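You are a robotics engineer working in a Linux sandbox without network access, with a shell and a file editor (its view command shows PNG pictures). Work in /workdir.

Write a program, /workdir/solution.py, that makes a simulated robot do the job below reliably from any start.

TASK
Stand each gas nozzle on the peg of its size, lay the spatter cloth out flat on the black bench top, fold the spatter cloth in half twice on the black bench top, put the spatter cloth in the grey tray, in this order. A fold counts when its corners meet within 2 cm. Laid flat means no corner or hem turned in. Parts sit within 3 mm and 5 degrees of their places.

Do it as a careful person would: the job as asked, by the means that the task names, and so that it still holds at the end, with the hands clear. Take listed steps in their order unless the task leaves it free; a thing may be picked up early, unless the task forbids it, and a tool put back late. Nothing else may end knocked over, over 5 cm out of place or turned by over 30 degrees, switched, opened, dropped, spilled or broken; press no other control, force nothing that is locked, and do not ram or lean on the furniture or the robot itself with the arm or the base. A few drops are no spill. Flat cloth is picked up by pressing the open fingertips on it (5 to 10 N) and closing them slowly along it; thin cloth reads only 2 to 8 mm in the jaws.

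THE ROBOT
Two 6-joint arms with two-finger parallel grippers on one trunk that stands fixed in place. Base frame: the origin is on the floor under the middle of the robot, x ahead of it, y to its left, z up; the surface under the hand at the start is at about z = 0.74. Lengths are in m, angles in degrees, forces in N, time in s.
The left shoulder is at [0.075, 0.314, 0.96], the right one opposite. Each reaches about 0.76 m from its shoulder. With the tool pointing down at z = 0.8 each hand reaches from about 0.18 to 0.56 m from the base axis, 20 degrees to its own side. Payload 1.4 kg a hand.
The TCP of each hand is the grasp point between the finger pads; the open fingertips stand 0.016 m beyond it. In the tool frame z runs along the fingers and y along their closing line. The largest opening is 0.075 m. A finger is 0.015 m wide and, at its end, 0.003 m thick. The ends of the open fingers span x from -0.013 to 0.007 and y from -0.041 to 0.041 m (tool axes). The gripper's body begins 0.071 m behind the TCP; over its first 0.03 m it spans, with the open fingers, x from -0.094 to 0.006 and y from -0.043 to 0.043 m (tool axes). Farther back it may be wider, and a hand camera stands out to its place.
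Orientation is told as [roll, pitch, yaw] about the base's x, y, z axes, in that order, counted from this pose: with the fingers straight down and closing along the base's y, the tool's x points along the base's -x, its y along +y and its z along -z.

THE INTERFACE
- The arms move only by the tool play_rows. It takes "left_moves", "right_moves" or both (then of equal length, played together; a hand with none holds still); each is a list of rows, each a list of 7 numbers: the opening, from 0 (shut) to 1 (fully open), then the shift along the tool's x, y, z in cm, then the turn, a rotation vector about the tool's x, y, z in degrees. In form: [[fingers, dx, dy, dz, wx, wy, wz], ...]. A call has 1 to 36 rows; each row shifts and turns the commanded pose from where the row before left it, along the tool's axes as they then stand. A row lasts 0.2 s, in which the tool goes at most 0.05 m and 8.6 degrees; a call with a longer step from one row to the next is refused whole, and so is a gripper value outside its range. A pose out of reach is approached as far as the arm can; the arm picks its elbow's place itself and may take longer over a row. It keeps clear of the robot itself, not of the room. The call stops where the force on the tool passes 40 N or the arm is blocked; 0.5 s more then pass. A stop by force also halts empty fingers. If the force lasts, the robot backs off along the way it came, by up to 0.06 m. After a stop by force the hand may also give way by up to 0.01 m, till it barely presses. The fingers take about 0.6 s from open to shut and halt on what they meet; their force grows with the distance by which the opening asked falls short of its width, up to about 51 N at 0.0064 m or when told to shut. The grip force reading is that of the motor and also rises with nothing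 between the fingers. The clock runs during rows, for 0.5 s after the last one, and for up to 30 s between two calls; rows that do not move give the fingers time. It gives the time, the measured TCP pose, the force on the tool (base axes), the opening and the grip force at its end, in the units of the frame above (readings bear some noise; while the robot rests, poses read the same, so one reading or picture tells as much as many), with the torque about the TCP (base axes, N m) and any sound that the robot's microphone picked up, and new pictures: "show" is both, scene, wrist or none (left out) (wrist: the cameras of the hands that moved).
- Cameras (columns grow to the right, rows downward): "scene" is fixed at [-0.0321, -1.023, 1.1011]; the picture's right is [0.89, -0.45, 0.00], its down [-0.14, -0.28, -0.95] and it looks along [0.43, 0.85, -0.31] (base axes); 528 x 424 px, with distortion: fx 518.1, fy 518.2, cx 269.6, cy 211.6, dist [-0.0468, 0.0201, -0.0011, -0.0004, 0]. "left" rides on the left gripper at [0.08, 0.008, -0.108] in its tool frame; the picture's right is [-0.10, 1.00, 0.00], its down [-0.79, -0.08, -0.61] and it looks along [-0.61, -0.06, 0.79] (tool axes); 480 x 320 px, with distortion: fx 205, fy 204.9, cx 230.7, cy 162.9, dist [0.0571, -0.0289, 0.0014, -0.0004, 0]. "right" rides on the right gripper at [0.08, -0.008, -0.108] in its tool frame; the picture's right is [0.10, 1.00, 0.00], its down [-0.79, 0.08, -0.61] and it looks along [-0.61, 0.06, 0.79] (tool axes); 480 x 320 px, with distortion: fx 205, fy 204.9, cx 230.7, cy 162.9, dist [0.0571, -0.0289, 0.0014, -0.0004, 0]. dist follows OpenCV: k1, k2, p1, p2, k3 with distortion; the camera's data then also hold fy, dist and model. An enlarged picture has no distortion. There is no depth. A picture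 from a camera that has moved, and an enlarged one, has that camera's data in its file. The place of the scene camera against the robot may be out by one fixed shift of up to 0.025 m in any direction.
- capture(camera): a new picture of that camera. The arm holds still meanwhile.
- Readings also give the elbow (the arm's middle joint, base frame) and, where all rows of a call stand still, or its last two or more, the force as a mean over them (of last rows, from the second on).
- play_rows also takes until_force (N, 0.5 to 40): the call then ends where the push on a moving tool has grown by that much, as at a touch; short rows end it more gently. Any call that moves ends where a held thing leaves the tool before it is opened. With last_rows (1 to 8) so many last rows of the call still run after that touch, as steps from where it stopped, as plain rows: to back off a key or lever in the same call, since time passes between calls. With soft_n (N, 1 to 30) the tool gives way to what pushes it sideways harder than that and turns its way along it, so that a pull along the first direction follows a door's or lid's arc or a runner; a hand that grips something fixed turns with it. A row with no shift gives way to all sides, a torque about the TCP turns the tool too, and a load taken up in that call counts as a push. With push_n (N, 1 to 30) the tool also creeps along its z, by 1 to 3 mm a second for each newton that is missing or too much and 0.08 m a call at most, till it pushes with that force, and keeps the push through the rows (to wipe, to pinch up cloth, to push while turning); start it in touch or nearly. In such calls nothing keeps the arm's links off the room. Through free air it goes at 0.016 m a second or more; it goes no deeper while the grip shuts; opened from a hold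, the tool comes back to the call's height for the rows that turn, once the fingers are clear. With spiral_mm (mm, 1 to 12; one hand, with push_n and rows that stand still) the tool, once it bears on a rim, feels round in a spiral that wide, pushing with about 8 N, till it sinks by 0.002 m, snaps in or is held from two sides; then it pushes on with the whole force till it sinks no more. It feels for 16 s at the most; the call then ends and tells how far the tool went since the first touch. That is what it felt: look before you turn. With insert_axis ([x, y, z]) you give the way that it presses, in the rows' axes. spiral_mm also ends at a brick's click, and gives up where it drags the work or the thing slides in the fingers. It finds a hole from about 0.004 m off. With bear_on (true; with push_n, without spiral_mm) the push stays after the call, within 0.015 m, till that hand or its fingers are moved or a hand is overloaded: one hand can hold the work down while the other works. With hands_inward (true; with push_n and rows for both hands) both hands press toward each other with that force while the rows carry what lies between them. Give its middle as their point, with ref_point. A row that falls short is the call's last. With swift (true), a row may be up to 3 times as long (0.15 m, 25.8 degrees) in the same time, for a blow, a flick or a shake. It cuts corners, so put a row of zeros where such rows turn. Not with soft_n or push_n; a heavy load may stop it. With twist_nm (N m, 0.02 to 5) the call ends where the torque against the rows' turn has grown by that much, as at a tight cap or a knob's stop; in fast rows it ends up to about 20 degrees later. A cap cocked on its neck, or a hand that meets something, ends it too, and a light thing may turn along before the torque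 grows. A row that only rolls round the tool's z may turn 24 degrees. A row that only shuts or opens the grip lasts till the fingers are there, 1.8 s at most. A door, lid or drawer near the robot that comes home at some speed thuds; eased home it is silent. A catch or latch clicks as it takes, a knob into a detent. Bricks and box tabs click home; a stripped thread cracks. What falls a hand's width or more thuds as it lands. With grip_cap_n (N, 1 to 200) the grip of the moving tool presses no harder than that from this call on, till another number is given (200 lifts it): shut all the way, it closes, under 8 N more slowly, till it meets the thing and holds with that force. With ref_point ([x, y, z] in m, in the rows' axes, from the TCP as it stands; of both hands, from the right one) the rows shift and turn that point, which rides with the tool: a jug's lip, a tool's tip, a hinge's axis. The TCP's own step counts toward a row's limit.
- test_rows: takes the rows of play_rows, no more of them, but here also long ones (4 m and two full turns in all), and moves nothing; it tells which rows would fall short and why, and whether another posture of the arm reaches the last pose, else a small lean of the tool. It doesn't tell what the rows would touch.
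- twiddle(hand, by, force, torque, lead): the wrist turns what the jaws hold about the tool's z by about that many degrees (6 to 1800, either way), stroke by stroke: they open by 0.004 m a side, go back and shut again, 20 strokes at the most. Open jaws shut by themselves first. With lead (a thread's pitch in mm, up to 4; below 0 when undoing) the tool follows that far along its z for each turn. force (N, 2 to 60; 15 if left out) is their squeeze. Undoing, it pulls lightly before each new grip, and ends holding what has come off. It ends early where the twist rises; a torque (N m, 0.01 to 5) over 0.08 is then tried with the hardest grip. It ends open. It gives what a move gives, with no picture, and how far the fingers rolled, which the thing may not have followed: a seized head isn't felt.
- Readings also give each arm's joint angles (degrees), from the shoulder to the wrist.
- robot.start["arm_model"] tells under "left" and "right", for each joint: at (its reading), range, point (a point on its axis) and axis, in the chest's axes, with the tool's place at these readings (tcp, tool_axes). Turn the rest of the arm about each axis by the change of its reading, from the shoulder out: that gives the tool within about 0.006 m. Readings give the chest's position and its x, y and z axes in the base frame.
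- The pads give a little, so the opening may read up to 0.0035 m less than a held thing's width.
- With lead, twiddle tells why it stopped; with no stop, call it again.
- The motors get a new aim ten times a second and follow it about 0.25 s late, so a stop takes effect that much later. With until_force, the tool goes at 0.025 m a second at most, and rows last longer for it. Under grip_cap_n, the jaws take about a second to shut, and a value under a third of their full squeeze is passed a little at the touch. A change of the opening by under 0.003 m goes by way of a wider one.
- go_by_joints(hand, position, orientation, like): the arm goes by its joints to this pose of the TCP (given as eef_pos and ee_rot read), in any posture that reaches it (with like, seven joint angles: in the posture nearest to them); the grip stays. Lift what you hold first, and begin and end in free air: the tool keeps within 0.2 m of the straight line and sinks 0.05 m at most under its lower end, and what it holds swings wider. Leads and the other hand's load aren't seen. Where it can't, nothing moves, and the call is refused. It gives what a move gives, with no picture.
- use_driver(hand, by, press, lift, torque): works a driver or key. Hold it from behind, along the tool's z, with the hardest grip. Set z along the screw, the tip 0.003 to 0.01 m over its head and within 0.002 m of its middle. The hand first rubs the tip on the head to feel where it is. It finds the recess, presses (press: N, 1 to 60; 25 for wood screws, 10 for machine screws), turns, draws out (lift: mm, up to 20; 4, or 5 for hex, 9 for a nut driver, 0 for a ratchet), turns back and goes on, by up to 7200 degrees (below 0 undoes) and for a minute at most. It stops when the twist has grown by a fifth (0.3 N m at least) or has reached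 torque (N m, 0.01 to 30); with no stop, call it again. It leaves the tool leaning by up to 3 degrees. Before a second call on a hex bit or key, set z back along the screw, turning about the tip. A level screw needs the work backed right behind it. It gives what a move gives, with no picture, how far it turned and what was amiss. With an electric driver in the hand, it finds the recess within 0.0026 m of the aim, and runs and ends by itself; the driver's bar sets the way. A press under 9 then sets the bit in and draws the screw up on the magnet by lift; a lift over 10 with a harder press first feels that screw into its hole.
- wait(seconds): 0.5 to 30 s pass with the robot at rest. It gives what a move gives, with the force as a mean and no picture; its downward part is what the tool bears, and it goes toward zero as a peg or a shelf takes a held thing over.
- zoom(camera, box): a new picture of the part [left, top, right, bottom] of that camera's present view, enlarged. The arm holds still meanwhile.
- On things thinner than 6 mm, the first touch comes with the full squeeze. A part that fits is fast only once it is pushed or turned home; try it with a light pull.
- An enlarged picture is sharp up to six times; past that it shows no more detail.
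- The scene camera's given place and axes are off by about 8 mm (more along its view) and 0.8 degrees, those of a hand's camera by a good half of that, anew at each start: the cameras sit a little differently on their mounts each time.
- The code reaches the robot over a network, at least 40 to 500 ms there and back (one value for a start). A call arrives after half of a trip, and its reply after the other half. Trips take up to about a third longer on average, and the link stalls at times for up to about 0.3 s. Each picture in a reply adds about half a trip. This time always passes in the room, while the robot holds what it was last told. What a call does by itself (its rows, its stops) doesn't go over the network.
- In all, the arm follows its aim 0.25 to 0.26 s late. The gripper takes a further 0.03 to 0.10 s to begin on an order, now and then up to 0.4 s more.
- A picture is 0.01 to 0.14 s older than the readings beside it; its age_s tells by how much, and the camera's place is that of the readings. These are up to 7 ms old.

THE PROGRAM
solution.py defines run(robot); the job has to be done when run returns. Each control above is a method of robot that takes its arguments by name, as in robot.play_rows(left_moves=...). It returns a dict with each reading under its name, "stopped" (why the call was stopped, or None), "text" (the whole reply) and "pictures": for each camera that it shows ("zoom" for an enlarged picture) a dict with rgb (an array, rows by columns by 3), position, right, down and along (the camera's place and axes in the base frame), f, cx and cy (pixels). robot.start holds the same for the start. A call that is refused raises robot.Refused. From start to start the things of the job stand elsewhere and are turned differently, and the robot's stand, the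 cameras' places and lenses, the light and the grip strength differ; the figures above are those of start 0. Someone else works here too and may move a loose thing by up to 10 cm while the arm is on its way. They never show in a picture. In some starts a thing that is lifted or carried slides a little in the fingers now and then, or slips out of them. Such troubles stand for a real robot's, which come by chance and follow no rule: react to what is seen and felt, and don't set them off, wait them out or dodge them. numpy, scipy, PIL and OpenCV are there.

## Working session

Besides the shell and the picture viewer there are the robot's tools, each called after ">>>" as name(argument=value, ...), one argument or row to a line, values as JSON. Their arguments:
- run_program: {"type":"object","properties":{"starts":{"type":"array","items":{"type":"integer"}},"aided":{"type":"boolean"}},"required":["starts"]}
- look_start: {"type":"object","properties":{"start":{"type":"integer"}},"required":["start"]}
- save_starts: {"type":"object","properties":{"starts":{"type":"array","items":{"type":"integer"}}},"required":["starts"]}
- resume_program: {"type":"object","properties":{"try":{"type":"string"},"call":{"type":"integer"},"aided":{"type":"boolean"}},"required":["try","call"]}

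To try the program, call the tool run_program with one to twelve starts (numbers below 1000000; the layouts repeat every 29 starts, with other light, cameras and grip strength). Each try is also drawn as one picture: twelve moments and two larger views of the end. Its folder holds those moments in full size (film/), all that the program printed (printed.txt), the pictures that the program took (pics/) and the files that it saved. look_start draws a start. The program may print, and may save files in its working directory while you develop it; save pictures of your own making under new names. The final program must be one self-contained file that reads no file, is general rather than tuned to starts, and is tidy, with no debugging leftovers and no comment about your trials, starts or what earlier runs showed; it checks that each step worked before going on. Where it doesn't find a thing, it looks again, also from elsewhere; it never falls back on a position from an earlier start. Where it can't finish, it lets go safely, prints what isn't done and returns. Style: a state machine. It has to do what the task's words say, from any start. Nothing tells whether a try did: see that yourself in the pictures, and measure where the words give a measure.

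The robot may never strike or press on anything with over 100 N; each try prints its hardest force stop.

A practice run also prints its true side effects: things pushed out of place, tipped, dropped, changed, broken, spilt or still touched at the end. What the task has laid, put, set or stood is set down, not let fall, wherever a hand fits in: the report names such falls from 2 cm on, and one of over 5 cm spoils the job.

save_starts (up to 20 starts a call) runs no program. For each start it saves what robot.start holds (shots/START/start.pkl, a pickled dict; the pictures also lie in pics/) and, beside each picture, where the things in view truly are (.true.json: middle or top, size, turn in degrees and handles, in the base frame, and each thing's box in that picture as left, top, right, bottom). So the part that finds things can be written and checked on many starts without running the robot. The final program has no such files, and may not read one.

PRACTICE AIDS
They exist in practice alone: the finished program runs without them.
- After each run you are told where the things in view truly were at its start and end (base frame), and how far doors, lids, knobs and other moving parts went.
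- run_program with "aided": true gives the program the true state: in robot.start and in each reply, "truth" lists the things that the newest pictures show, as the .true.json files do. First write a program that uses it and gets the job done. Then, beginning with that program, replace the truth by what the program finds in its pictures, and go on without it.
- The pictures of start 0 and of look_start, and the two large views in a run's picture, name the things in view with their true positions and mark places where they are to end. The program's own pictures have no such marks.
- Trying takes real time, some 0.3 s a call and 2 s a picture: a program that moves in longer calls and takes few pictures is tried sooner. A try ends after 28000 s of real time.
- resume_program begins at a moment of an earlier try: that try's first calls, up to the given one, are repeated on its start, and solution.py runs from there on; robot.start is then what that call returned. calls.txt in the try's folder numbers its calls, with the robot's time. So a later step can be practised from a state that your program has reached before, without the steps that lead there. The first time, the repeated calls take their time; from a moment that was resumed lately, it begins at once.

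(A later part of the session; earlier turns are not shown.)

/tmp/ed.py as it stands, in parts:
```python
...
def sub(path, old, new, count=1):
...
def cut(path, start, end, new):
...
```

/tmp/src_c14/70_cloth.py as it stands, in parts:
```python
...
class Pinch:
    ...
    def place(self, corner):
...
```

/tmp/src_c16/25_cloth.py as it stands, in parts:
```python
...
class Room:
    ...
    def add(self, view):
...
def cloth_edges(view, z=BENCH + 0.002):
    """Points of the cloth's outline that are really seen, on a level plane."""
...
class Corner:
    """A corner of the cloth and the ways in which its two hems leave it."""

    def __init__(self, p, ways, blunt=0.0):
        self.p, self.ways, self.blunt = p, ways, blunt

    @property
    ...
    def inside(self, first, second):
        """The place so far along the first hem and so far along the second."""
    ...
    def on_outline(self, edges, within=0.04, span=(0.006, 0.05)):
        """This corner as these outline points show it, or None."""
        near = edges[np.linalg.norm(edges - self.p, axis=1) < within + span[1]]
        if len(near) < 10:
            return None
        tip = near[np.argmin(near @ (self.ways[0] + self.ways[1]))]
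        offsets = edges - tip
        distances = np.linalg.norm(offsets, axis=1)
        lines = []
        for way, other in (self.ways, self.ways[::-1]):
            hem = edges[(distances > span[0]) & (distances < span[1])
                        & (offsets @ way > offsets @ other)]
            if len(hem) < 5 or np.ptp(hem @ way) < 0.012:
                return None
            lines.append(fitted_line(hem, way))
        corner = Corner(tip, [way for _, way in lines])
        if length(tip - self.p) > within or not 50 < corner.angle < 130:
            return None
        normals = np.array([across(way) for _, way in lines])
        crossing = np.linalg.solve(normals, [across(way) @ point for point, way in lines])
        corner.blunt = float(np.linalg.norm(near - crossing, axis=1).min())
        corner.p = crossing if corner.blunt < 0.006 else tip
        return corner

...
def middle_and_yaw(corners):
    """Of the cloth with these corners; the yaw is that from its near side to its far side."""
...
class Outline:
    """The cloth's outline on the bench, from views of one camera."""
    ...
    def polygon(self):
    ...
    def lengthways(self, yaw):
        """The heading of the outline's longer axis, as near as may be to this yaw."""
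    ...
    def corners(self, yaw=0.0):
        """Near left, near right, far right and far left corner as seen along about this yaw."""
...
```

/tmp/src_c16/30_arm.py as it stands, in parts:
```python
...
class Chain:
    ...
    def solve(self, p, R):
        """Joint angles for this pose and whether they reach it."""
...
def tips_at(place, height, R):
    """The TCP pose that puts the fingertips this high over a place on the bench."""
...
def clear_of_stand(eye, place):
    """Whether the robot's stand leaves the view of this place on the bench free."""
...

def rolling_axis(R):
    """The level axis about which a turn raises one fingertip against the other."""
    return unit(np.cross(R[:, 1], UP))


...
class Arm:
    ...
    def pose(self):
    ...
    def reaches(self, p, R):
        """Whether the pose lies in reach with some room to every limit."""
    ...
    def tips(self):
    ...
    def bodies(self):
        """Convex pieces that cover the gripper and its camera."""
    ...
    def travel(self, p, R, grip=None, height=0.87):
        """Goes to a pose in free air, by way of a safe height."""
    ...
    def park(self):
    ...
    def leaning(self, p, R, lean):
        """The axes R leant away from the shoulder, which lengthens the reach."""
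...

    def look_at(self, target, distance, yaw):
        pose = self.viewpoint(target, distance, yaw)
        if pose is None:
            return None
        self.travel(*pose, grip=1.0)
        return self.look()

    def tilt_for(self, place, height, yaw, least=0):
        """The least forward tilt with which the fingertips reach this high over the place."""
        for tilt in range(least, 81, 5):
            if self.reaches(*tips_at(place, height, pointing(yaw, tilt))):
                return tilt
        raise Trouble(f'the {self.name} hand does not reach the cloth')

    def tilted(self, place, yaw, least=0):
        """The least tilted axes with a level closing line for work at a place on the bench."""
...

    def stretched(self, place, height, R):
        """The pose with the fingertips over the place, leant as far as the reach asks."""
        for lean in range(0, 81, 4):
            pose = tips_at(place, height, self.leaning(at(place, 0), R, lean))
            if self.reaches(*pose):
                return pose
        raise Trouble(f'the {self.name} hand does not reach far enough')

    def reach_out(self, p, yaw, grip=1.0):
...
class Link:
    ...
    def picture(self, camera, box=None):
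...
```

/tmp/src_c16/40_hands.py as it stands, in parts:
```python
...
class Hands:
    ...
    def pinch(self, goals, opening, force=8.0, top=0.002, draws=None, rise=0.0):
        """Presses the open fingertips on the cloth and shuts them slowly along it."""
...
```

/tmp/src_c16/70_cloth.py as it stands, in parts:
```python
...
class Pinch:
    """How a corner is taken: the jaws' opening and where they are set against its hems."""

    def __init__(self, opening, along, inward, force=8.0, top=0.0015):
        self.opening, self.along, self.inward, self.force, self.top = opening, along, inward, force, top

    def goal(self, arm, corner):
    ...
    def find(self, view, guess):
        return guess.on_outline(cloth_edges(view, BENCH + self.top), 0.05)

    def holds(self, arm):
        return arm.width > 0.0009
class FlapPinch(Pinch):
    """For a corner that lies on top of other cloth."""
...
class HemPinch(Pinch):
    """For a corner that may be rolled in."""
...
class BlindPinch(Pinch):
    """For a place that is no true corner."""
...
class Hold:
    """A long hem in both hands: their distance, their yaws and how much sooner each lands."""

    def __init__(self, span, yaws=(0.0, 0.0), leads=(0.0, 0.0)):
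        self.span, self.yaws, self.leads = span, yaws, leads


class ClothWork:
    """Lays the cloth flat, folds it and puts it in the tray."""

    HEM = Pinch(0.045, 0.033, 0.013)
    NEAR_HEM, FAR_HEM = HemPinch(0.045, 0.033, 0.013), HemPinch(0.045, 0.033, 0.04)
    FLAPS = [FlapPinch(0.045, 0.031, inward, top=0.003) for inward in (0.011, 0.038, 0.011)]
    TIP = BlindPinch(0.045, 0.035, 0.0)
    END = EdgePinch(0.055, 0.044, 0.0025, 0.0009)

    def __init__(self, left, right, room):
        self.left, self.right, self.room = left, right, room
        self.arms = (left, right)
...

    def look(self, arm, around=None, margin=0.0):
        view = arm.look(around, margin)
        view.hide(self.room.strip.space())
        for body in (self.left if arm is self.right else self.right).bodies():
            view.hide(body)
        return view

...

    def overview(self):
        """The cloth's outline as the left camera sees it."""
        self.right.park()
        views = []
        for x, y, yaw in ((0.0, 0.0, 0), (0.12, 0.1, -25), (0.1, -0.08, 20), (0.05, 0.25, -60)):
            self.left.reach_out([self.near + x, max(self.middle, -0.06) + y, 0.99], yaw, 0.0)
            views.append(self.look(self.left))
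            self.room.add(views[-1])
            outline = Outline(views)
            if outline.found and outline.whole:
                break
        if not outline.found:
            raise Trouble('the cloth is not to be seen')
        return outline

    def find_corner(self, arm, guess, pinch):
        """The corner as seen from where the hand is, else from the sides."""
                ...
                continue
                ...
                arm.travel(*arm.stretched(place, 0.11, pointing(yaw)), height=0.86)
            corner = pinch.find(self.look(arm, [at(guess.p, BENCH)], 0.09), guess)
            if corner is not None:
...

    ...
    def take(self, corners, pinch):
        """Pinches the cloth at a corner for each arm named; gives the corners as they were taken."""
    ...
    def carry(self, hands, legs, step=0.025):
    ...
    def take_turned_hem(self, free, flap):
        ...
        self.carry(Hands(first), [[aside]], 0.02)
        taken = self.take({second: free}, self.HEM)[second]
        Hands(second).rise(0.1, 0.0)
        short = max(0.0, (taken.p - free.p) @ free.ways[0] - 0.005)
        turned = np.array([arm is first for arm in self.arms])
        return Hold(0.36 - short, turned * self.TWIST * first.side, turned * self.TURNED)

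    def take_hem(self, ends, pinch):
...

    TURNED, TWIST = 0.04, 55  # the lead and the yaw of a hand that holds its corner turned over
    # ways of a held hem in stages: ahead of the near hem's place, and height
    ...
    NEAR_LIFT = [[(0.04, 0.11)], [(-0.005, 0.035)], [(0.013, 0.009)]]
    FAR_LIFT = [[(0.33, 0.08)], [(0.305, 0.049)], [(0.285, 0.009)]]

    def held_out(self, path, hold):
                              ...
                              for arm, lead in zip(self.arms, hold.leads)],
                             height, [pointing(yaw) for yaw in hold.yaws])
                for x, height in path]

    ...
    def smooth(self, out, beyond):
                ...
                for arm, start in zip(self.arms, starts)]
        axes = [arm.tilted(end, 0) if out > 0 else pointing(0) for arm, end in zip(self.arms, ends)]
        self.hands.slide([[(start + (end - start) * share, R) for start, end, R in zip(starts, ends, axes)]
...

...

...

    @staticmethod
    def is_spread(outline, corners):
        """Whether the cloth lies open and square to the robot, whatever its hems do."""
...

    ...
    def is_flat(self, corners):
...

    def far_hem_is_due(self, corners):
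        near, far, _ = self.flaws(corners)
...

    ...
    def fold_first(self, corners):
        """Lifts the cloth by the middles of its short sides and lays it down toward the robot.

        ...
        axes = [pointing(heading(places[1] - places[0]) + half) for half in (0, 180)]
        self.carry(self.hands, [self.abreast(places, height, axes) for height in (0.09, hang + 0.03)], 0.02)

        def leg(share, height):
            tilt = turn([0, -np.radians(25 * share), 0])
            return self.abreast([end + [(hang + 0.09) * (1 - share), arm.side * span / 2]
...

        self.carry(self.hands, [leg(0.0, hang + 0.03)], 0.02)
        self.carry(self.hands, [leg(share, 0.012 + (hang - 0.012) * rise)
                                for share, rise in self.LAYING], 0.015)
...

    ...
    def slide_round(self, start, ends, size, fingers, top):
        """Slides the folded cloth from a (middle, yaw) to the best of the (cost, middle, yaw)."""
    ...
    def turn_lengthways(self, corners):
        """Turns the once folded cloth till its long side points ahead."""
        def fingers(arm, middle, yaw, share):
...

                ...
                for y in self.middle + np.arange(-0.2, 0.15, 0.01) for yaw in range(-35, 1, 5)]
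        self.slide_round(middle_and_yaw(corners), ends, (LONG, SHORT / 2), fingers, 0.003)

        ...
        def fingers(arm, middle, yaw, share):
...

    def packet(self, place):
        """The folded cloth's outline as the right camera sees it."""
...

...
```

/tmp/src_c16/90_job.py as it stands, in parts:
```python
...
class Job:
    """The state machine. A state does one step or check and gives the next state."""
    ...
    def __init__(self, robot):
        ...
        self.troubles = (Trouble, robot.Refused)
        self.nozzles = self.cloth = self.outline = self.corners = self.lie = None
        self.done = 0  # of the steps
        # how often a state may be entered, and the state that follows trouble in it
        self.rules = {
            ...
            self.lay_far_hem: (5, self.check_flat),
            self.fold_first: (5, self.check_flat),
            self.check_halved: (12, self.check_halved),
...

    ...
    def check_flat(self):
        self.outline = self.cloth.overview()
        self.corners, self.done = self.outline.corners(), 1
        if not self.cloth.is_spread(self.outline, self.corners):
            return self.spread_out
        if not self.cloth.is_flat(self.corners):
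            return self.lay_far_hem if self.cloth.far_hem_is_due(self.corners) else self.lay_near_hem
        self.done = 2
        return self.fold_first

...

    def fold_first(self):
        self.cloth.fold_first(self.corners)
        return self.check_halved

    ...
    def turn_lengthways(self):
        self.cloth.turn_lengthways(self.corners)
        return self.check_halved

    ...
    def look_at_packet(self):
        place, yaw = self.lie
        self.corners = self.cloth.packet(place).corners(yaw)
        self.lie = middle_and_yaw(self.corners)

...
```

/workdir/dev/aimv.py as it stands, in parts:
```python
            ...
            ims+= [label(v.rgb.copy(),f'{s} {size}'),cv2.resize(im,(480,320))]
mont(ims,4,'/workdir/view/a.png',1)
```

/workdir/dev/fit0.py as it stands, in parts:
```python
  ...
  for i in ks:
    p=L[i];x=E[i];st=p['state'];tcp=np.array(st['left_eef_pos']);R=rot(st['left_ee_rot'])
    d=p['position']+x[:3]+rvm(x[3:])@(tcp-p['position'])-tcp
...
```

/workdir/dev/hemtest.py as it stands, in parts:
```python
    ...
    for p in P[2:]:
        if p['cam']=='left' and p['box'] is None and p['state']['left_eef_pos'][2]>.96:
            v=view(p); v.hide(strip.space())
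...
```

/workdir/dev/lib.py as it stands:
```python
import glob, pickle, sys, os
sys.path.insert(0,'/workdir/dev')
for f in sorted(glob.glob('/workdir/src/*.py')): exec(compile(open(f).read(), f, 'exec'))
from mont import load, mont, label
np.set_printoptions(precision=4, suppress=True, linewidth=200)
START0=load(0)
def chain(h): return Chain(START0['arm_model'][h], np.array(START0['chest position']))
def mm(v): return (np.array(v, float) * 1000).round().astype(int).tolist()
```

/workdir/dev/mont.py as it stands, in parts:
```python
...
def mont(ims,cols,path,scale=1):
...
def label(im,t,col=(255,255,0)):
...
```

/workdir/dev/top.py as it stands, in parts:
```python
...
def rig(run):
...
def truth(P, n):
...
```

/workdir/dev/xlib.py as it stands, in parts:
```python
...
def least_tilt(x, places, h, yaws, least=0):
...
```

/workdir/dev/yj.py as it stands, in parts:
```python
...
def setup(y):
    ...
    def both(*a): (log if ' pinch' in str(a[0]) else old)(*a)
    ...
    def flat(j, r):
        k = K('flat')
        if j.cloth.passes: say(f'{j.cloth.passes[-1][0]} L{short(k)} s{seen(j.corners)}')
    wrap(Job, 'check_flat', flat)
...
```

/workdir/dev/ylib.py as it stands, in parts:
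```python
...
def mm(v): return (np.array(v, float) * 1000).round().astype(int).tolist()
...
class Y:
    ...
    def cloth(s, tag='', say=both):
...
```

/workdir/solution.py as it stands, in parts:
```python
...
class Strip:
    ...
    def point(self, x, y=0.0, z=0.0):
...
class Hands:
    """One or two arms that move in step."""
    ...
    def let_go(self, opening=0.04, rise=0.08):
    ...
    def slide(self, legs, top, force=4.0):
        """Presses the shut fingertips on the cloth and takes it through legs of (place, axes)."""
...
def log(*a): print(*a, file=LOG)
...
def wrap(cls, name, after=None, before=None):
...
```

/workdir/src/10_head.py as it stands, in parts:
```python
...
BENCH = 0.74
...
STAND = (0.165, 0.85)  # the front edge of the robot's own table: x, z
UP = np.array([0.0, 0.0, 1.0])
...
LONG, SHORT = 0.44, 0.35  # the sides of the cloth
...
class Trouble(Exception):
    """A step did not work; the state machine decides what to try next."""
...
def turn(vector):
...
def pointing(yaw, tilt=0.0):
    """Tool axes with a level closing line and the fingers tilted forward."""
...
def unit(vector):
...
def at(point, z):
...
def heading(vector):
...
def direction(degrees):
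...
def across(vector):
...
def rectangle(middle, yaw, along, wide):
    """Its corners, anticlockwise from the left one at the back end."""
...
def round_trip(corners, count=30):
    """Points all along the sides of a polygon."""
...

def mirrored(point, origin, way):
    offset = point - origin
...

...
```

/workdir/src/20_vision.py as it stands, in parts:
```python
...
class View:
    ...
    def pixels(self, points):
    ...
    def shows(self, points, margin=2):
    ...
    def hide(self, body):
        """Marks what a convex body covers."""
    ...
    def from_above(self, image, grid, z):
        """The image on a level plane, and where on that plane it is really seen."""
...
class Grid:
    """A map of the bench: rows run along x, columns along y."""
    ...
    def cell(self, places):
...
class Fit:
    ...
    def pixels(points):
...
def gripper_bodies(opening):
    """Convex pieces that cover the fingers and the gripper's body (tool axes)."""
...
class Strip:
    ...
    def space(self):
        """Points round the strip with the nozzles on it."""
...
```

```bash
cd /workdir; cat > /tmp/e4.py <<'E'
exec(open('/tmp/ed.py').read())
A='src/30_arm.py'; C='src/70_cloth.py'; J='src/90_job.py'; O='src/25_cloth.py'
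sub(A,'''def rolling_axis(R):''','''def least_tilt(place, yaw):
    """With the fingertips on the bench near the robot's stand, the camera clears it only tilted back."""
    behind = 0.105 * direction(yaw)[0] + 0.03 * abs(direction(yaw)[1])
    return -8 if place[0] - behind < STAND[0] + 0.005 else 0


def rolling_axis(R):''')
cut(A,"    def tilt_for(self","    def stretched(self",'''    def tilted(self, place, yaw):
        """The least tilted axes with a level closing line for work at a place on the bench."""
        for tilt in range(least_tilt(place, yaw), 81, 4):
            R = pointing(yaw, tilt)
            if all(self.reaches(*tips_at(place, height, R)) for height in (0.0, 0.08)):
                return R
        raise Trouble(f'the {self.name} hand does not reach the cloth')

''')
sub(A,"    def look_at(self, target, distance, yaw):",'''    def vantage(self, places, farthest):
        """The pose, no farther ahead than this, that shows these places best past the shut fingers."""
        lens = copy.copy(self.lens)
        lens.p, lens.R, lens.hidden = self.mount_p - self.shift, self.mount_R, np.zeros_like(lens.hidden)
        for body in gripper_bodies(0.0):
            lens.hide(body)
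        free = cv2.distanceTransform(np.pad(1 - lens.hidden[1:-1, 1:-1], 1), cv2.DIST_L2, 5)
        points, options = np.c_[places, np.full(len(places), BENCH)], []
        for yaw, lean in itertools.product(range(-90, 91, 15), (0, 10, 20)):
            R = self.leaning(points.mean(0), pointing(yaw), lean)
            for x, y in itertools.product(np.arange(0.22, farthest, 0.04), np.arange(-0.16, 0.17, 0.04)):
                p = np.array([x, places[:, 1].mean() + y, 0.99])
                eye = p + R @ lens.p
                room = map_coordinates(free, lens.pixels((points - p) @ R)[:, ::-1].T, order=0)
                room = np.minimum(room, 15) * clear_of_stand(eye, points.T)
                options.append((room.min() + room.mean() - 40 * np.linalg.norm(points - eye, axis=1).max(), p, R))
        for _, p, R in sorted(options, key=lambda option: -option[0]):
            if self.reaches(p, R):
                return p, R
        raise Trouble(f'the {self.name} hand finds no place to look from')

    def look_at(self, target, distance, yaw):''')
cut(C,"    def overview(self):","    def find_corner(self",'''    def outline_from(self, arm, lie, size, z=BENCH + 0.002):
        """The outline of cloth of about this size and lie, from as many places as it takes to see it whole."""
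        self.other(arm).park()
        views, places = [], round_trip(rectangle(*lie, *np.add(size, 0.04)), 6) if lie else None
        for attempt in range(4):
            if places is None:
                arm.reach_out([self.near + 0.05 * attempt, max(self.middle, -0.06), 0.99], -20 * attempt, 0.0)
            else:
                arm.travel(*arm.vantage(places, self.near + 0.28), grip=0.0)
            views.append(self.look(arm))
            self.room.add(views[-1])
            outline = Outline(views[-1:], z)
            if outline.found and outline.whole:
                return outline
            outline = Outline(views, z)
            if outline.found and outline.whole and attempt:
                break
            if outline.found:
                places = round_trip(outline.polygon(), 4)
                places = places + (0.02 + 0.015 * attempt) * np.array([unit(p - places.mean(0)) for p in places])
        if not outline.found:
            raise Trouble('the cloth is not to be seen')
        return outline

    def overview(self, lie=None):
        """The outline of the open or once folded cloth."""
        return self.outline_from(self.left, lie, (LONG, SHORT / 2))

''')
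sub(C,'''    def look(self, arm, around=None, margin=0.0):''','''    def other(self, arm):
        return self.left if arm is self.right else self.right

    def look(self, arm, around=None, margin=0.0):''')
sub(C,"(self.left if arm is self.right else self.right).bodies()","self.other(arm).bodies()")
cut(C,"    def packet(self, place):","    @staticmethod\n    def is_quartered",'''    def packet(self, lie):
        """The outline of the twice folded cloth."""
        return self.outline_from(self.right, lie, (LONG / 2, SHORT / 2), BENCH + 0.005)

''')
sub(J,'''        place, yaw = self.lie
        self.corners = self.cloth.packet(place).corners(yaw)
''','''        self.corners = self.cloth.packet(self.lie).corners(self.lie[1])
''')
sub(J,'''        self.cloth.fold_first(self.corners)
''','''        self.lie = None
        self.cloth.fold_first(self.corners)
''')
sub(J,'''        self.outline = self.cloth.overview()
        yaw = self.outline.lengthways(-45)
        self.corners = self.outline.corners(yaw)
''','''        self.outline = self.cloth.overview(self.lie)
        yaw = self.outline.lengthways(-45)
        self.corners = self.outline.corners(yaw)
        self.lie = middle_and_yaw(self.corners)
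''')
sub(J,"        self.cloth.turn_lengthways(self.corners)\n","        self.lie = self.cloth.turn_lengthways(self.corners)\n")
sub(C,"        self.slide_round(middle_and_yaw(corners), ends, (LONG, SHORT / 2), fingers, 0.003)","        return self.slide_round(middle_and_yaw(corners), ends, (LONG, SHORT / 2), fingers, 0.003)")
# pinches
sub(C,'''    def __init__(self, opening, along, inward, force=8.0, top=0.0015):
        self.opening, self.along, self.inward, self.force, self.top = opening, along, inward, force, top
''','''    def __init__(self, along, inward, top=0.0015, within=0.05):
        self.opening, self.force = 0.045, 8.0
        self.along, self.inward, self.top, self.within = along, inward, top, within
''')
sub(C,"cloth_edges(view, BENCH + self.top), 0.05)\n\n    def holds","cloth_edges(view, BENCH + self.top), self.within)\n\n    def holds")
cut(C,"    HEM = Pinch(0.045","    END = ",'''    HEM, FREE_CORNER = Pinch(0.033, 0.013), Pinch(0.033, 0.013, within=0.09)
    NEAR_HEM, FAR_HEM = HemPinch(0.033, 0.013), HemPinch(0.033, 0.04)
    FLAPS = [FlapPinch(0.031, inward, top=0.003) for inward in (0.0125, 0.038, 0.0125, 0.011)]
    TIP = BlindPinch(0.035, 0.0)
''')
sub(C,"self.look(arm, [at(guess.p, BENCH)], 0.09), guess)","self.look(arm, [at(guess.p, BENCH)], pinch.within + 0.04), guess)")
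sub(C,"taken = self.take({second: free}, self.HEM)[second]","taken = self.take({second: free}, self.FREE_CORNER)[second]")
sub(C,'''        turned = np.array([arm is first for arm in self.arms])
        return Hold(0.36 - short, turned * self.TWIST * first.side, turned * self.TURNED)
''','''        return Hold(0.36 - short, [self.TURNED * (arm is first) for arm in self.arms])
''')
sub(C,'''    """A long hem in both hands: their distance, their yaws and how much sooner each lands."""

    def __init__(self, span, yaws=(0.0, 0.0), leads=(0.0, 0.0)):
        self.span, self.yaws, self.leads = span, yaws, leads
''','''    """A long hem in both hands: their distance and how much sooner each lands."""

    def __init__(self, span, leads=(0.0, 0.0)):
        self.span, self.leads = span, leads
''')
sub(C,"    TURNED, TWIST = 0.04, 55  # the lead and the yaw of a hand that holds its corner turned over","    TURNED = 0.04  # the lead of a hand that holds its corner turned over")
sub(C,"height, [pointing(yaw) for yaw in hold.yaws])","height, [pointing(0)] * 2)")
sub(C,"axes = [arm.tilted(end, 0) if out > 0 else pointing(0) for arm, end in zip(self.arms, ends)]","axes = [arm.tilted(end, 0) if out > 0 else pointing(0, least_tilt(end, 0))\n                for arm, end in zip(self.arms, ends)]")
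# first fold
sub(C,"for height in (0.09, hang + 0.03)], 0.02)","for height in (0.09, hang + 0.05)], 0.02)")
sub(C,"        self.carry(self.hands, [leg(0.0, hang + 0.03)], 0.02)\n","""        run_up = min(0.12, (self.near - 0.225) * 2.5)
        self.carry(self.hands, [leg(-run_up, hang + 0.05), leg(0.0, hang + 0.03)], 0.02)
""")
sub(C,"tilt = turn([0, -np.radians(25 * share), 0])","tilt = turn([0, -np.radians(25 * max(share, 0)), 0])")
E
python /tmp/e4.py; grep -n "tilt_for" src/*.py dev/yj.py dev/ylib.py; cat dev/ylib.py; cat > /tmp/t3.py <<'E'
import sys,time; sys.argv=['x']; __name__='t'
exec(open('/workdir/dev/top.py').read())
P,view,arms,strip=rig('082_start0')
L,R=arms['left'],arms['right']
for near,mid in ((.225,-.12),(.25,0),(.3,.12)):
  for arm,lie,size in ((L,((near+.24,mid-.03),-10),(LONG,SHORT/2)),(R,((near+.2,mid-.03),-10),(LONG/2,SHORT/2)),(R,((near+.12,mid-.12),80),(LONG/2,SHORT/2)),(L,((near+.17,mid),0),(SHORT,LONG))):
    t=time.time(); pl=round_trip(rectangle(*lie,*np.add(size,.04)),6); p,A=arm.vantage(pl,near+.28)
    v=copy.copy(arm.lens); v.p=p+A@(arm.mount_p-arm.shift); v.R=A@arm.mount_R; v.hidden=np.zeros_like(v.hidden)
    for b in gripper_bodies(0): v.hide(b@A.T+p)
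    print(arm.name,near,mid,mm(p),round(heading(np.cross(A[:,1],UP))),round(np.degrees(np.arccos(-A[2,2]))),v.shows(np.c_[pl,np.full(len(pl),BENCH)]).mean().round(2),round(time.time()-t,1))
for x in (.21,.23,.25,.27):
    out=[]
    for yv in (-.1,0,.1,.2,.3):
        try: out.append(round(np.degrees(np.arcsin(L.tilted((x,yv),0)[0,2]))))
        except Trouble: out.append(None)
    print(x,out)
E
python /tmp/t3.py
```

```text
import glob, re
def mm(v): return (np.array(v, float) * 1000).round().astype(int).tolist()
def m1(v): return (np.array(v, float) * 1000).round(1).tolist()
def wrap(cls, name, after=None, before=None):
    f = getattr(cls, name)
    def g(self, *a, **k):
        if before: before(self, *a, **k)
        r = f(self, *a, **k)
        if after: after(self, r, *a, **k)
        return r
    g.__name__ = name; setattr(cls, name, g)
class Y:
    def __init__(s, robot):
        s.spy = Spy(robot)
        s.k = int(re.findall(r'start(\d+)', os.getcwd())[-1])
    def calibrate(s):
        old = sorted(glob.glob(f'/workdir/runs/*_start{s.k}/cal.pkl'))
        if old:
            s.L.offsets, s.L.shift, s.R.offsets, s.R.shift, pose = pickle.load(open(old[-1], 'rb')); s.strip = Strip(*pose)
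        else:
            v = Survey(s.L, s.R); v.make(); s.strip = v.strip
            pickle.dump((s.L.offsets, s.L.shift, s.R.offsets, s.R.shift, s.strip.pose), open('cal.pkl', 'wb'))
        s.room = Room(s.strip)
    def cloth(s, tag='', say=both):
        s.link.picture('scene'); c = s.spy.thing('spatter'); k = np.array(c['own_corners'])
        d = lambda i, j: mm(k[i, :2] - k[j, :2])
        if tag.startswith('f1'): t = f'gaps {d(0,3)} {d(1,2)}'
        elif tag.startswith('f2'): t = f'max {max(mm([length(a-b) for a in k for b in k]))} 0-1 {d(0,1)} 3-2 {d(3,2)} 0-3 {d(0,3)} 1-2 {d(1,2)}'
        else: t = f'sides {mm([length(k[i] - k[i-3]) for i in range(4)])} c0 {mm(k[0]-[0,0,.74])}'
        say(f'#{s.spy.n}', tag, t, c['lies_open'], mm(c['top_z'] - .74)); log('   corners', mm(k))
        return k
def run(robot):
    global y
    y = Y(robot)
    try: go(y)
    except Trouble as t: both(f'#{y.spy.n} TROUBLE', t); log(traceback.format_exc())
    except Exception: both(traceback.format_exc()[-900:])
    y.spy.save(); both('real', round(time.time() - T0))
def pinch_note(h, r, goals, *a, **k):
    both(f'#{y.spy.n} pinch', [(arm.name[0], m1(arm.width)) for arm in h.arms])
    log('   tips off', [mm(arm.tips() - at(g[0], BENCH)) for arm, g in zip(h.arms, goals)])
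wrap(Hands, 'pinch', pinch_note)
left 0.225 -0.12 [300, -30, 990] -88 20 1.0 0.1
right 0.225 -0.12 [460, -310, 990] 58 20 1.0 0.1
right 0.225 -0.12 [420, -80, 990] -75 20 1.0 0.1
left 0.225 -0.12 [220, -120, 990] 0 10 0.88 0.1
left 0.25 0 [420, 50, 990] -90 10 1.0 0.1
right 0.25 0 [260, 90, 990] 2 20 1.0 0.1
right 0.25 0 [460, -280, 990] 73 20 1.0 0.1
left 0.25 0 [420, 80, 990] 90 10 0.5 0.2
left 0.3 0.12 [380, 170, 990] -90 10 1.0 0.1
right 0.3 0.12 [260, 10, 990] -45 0 1.0 0.1
right 0.3 0.12 [220, -80, 990] -45 0 1.0 0.1
left 0.3 0.12 [340, 120, 990] 0 0 0.83 0.2
0.21 [-8, -8, -8, -8, -8]
0.23 [-8, -8, -8, -8, -8]
0.25 [-8, -8, -8, -8, -8]
0.27 [-8, -8, -8, -8, -8]
```

```bash
cd /workdir; cat > /tmp/t4.py <<'E'
import sys,time; sys.argv=['x']; __name__='t'
exec(open('/workdir/dev/top.py').read())
ims=[]
for run in sorted(glob.glob('/workdir/runs/08[12]_*')):
    run=run.split('/')[-1]; P,view,arms,strip=rig(run)
    for i,p in enumerate(P):
        if p['cam']=='left' and p['box'] is None and p['state']['left_eef_pos'][2]>.97 and p['n']>3 and abs(p['state']['left_ee_rot'][2])<8:
            v=view(p); v.hide(strip.space()); o=Outline([v])
            if not o.found: continue
            c=o.corners(); K=truth(P,p['n'])
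            if not ClothWork.is_spread(o,c): continue
            pickle.dump((run,p['n'],o.hull,o.edges,K),open(f'/tmp/ol_{run}_{p["n"]}.pkl','wb'))
            g=Grid((.17,c[1].p[1]-.06),(.72,c[1].p[1]+.5),.002); im,seen=v.from_above(v.rgb,g,.742); im=im.copy(); im[~seen]//=4
            for q in K: cv2.circle(im,tuple(g.cell(q[None,:2])[0][::-1].round().astype(int).tolist()),3,(0,255,255),-1)
            ims.append((max(q.blunt for q in c),label(np.ascontiguousarray(im[::-1,::-1][:275,:280]),f"{run[1:3]}_{run.split('start')[-1]} #{p['n']} {mm([q.blunt for q in c])}".replace(' ',' ').replace(', ',','))))
ims.sort(key=lambda a:-a[0]); print(len(ims),[round(a[0]*1000) for a in ims])
mont([a[1] for a in ims[:30]],6,'/workdir/view/a.png',1)
E
python /tmp/t4.py
```

```text
95 [92, 83, 82, 79, 75, 72, 72, 71, 66, 60, 57, 48, 40, 26, 24, 24, 22, 21, 21, 20, 20, 19, 19, 19, 19, 18, 18, 17, 17, 17, 16, 16, 16, 16, 14, 14, 14, 13, 13, 13, 13, 13, 13, 12, 12, 12, 12, 11, 11, 11, 11, 10, 10, 10, 10, 9, 9, 9, 9, 9, 9, 9, 9, 8, 8, 8, 8, 8, 8, 7, 7, 7, 7, 7, 7, 7, 7, 7, 7, 7, 7, 6, 6, 6, 6, 6, 6, 6, 5, 5, 5, 5, 5, 5, 4]
```

View /workdir/view/a.png

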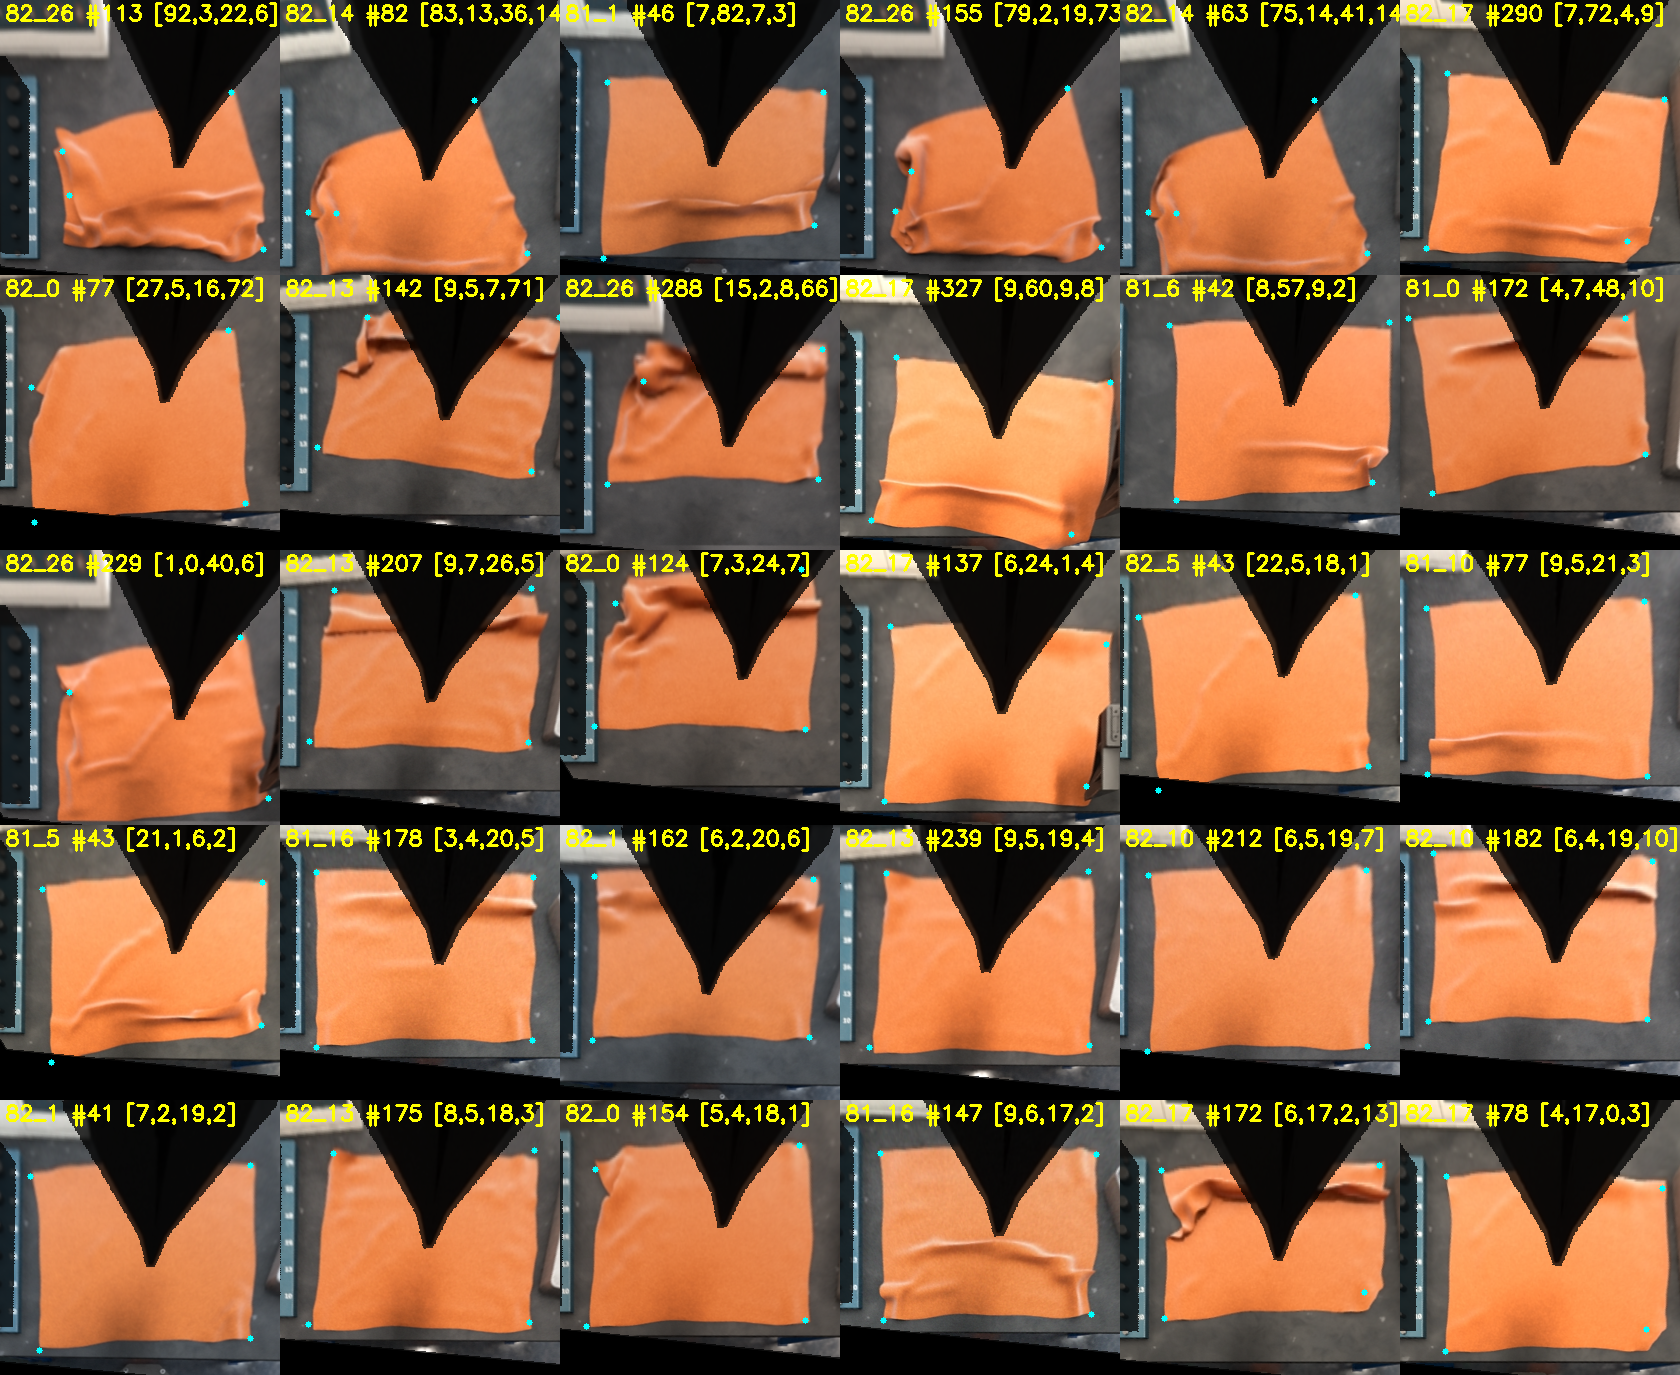

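```bash
cd /workdir; cat > /tmp/e5.py <<'E'
exec(open('/tmp/ed.py').read())
A='src/30_arm.py'; C='src/70_cloth.py'; J='src/90_job.py'; O='src/25_cloth.py'
sub(C,"max(self.middle, -0.06), 0.99], -20 * attempt, 0.0)","max(self.middle + 0.04, -0.06), 0.99],\n                              -20 * attempt, 0.0)")
sub(C,"""        views, places = [], round_trip(rectangle(*lie, *np.add(size, 0.04)), 6) if lie else None
""","""        views, places = [], round_the_corners(rectangle(*lie, *size), 0.025) if lie else None
""")
sub(C,"""                places = round_trip(outline.polygon(), 4)
                places = places + (0.02 + 0.015 * attempt) * np.array([unit(p - places.mean(0)) for p in places])
""","""                places = round_the_corners(outline.polygon(), 0.02 + 0.015 * attempt)
""")
sub('src/10_head.py','def mirrored(','''def round_the_corners(corners, beyond):
    """Points just outside a polygon's corners and on its sides next to them."""
    points = [corner + unit(corner - corners.mean(0)) * beyond for corner in corners]
    for shift in (-1, 1):
        points += [corner + unit(other - corner) * 0.06
                   for corner, other in zip(corners, np.roll(corners, shift, axis=0))]
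    return np.array(points)


def mirrored(''')
sub(O,'''    def __init__(self, p, ways, blunt=0.0):
        self.p, self.ways, self.blunt = p, ways, blunt
''','''    def __init__(self, p, ways):
        self.p, self.ways = p, ways
        self.crossing, self.blunt = p, 0.0  # where its hems would meet, and how far off the cloth that is
''')
sub(O,'''        crossing = np.linalg.solve(normals, [across(way) @ point for point, way in lines])
        corner.blunt = float(np.linalg.norm(near - crossing, axis=1).min())
        corner.p = crossing if corner.blunt < 0.006 else tip
''','''        corner.crossing = np.linalg.solve(normals, [across(way) @ point for point, way in lines])
        corner.blunt = float(np.linalg.norm(near - corner.crossing, axis=1).min())
        corner.p = corner.crossing if corner.blunt < 0.006 else tip
''')
sub(C,"    TIP = BlindPinch(0.035, 0.0)\n","    TIP, BESIDE = BlindPinch(0.035, 0.0), BlindPinch(0.085, 0.035)\n")
sub(C,'''    @staticmethod
    def is_spread(''','''    def free_corner(self, corners, k):
        """Lifts the cloth beside a turned-in corner, lands it moving inward and draws the corner out."""
        self.passes.append(k)
        arm, corner = self.arms[k in (1, 2)], Corner(corners[k].crossing, corners[k].ways)
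        hands, inward = Hands(arm), unit(corner.ways[0] + corner.ways[1])
        self.take({arm: corner}, self.BESIDE)
        place, R = arm.tips()[:2], arm.pose()[1]
        self.carry(hands, [[tips_at(place + inward * way, height, R)] for way, height in self.FREEING], 0.015)
        hands.let_go(0.045, 0.07)
        found = self.find_corner(arm, Corner(corner.p + inward * 0.05, corner.ways), self.NEAR_HEM)
        start, end = found.inside(0.013, 0.016), corner.inside(0.006, 0.009)
        R = arm.tilted(end, 0)
        hands.slide([[(place, R)] for place in np.linspace(start, end, 4)], 0.0015, 3.0)

    @staticmethod
    def is_spread(''')
sub(C,"    FAR_LIFT = ","    FREEING = [(0.0, 0.05), (0.005, 0.1), (0.03, 0.075), (0.055, 0.042), (0.085, 0.009)]\n    FAR_LIFT = ")
sub(C,'''    def far_hem_is_due(self''','''    def corner_due(self, corners):
        """The number of a corner that is still turned in though the cloth has been drawn taut, or None."""
        due = [k for k, corner in enumerate(corners) if 0.014 < corner.blunt < 0.08 and self.passes.count(k) < 2]
        return max(due, key=lambda k: corners[k].blunt) if due and self.passes[-1:] == ['near'] else None

    def far_hem_is_due(self''')
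sub(J,'''        if not self.cloth.is_flat(self.corners):
''','''        if not self.cloth.is_flat(self.corners):
            if self.cloth.corner_due(self.corners) is not None:
                return self.free_corner
''')
sub(J,'''    def fold_first(self):''','''    def free_corner(self):
        self.cloth.free_corner(self.corners, self.cloth.corner_due(self.corners))
        return self.check_flat

    def fold_first(self):''')
sub(J,"            self.fold_first: (5","            self.free_corner: (8, self.check_flat),\n            self.fold_first: (5")
sub('dev/yj.py',"{j.cloth.passes[-1][0]}","{str(j.cloth.passes[-1])[0]}")
E
python /tmp/e5.py; grep -n "Corner(.*blunt\|, *0\.0*)$" src/25_cloth.py | head; cat > dev/y25.py <<'E'
exec(open('/workdir/dev/yj.py').read())
NOZ = (2, 4, 7, 12)
def nozzles(y):
    wrap(Job, 'free_hands', before=lambda j: log(f'#{y.spy.n} FREE', traceback.format_exc()))
    wrap(NozzleWork, 'seat', before=lambda w, n, *a: log(f'#{y.spy.n} SEAT', n.size))
    wrap(NozzleWork, 'stand_up', before=lambda w, n: both(f'#{y.spy.n} STAND_UP', n.size))
    def saved(j, r):
        pickle.dump((y.L.offsets, y.L.shift, y.R.offsets, y.R.shift, j.nozzles.strip.pose), open('cal.pkl', 'wb'))
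    wrap(Job, 'survey', saved)
    def find_tray(j): y.link.picture('scene'); y.L.look_at(j.nozzles.strip.point(0, .03), .3, 70)
    Job.find_tray = find_tray
    J = Job(y.spy); y.L, y.R, y.link = J.left, J.right, J.left.link
    J.run(J.survey)
    both(f'#{y.spy.n} done', J.done, [(t['tilt'], mm(t['foot_top_z'][0] - .74)) for k, t in y.spy.truth.items() if 'gas nozzle' in k])
def go(y):
    if y.k in NOZ: return nozzles(y)
    J = setup(y)
    J.done = 1; J.rules[J.spread_out] = (3, J.check_flat); J.rules[J.lay_near_hem] = (5, J.check_flat); J.rules[J.lay_far_hem] = (2, J.check_flat)
    J.rules[J.unfold] = (0, J.check_flat); J.rules[J.wipe] = (2, J.check_quartered); J.rules[J.fold_first] = (2, J.check_flat)
    J.run(J.find_tray)
E
dev/y.sh dev/y25.py; python dev/lint.py solution.py; python /tmp/t3.py 2>&1 | tail -3
```

```text
attr read 2732
name setup 2748
global setup go
0.23 [-8, -8, -8, -8, -8]
0.25 [-8, -8, -8, -8, -8]
0.27 [-8, -8, -8, -8, -8]
```

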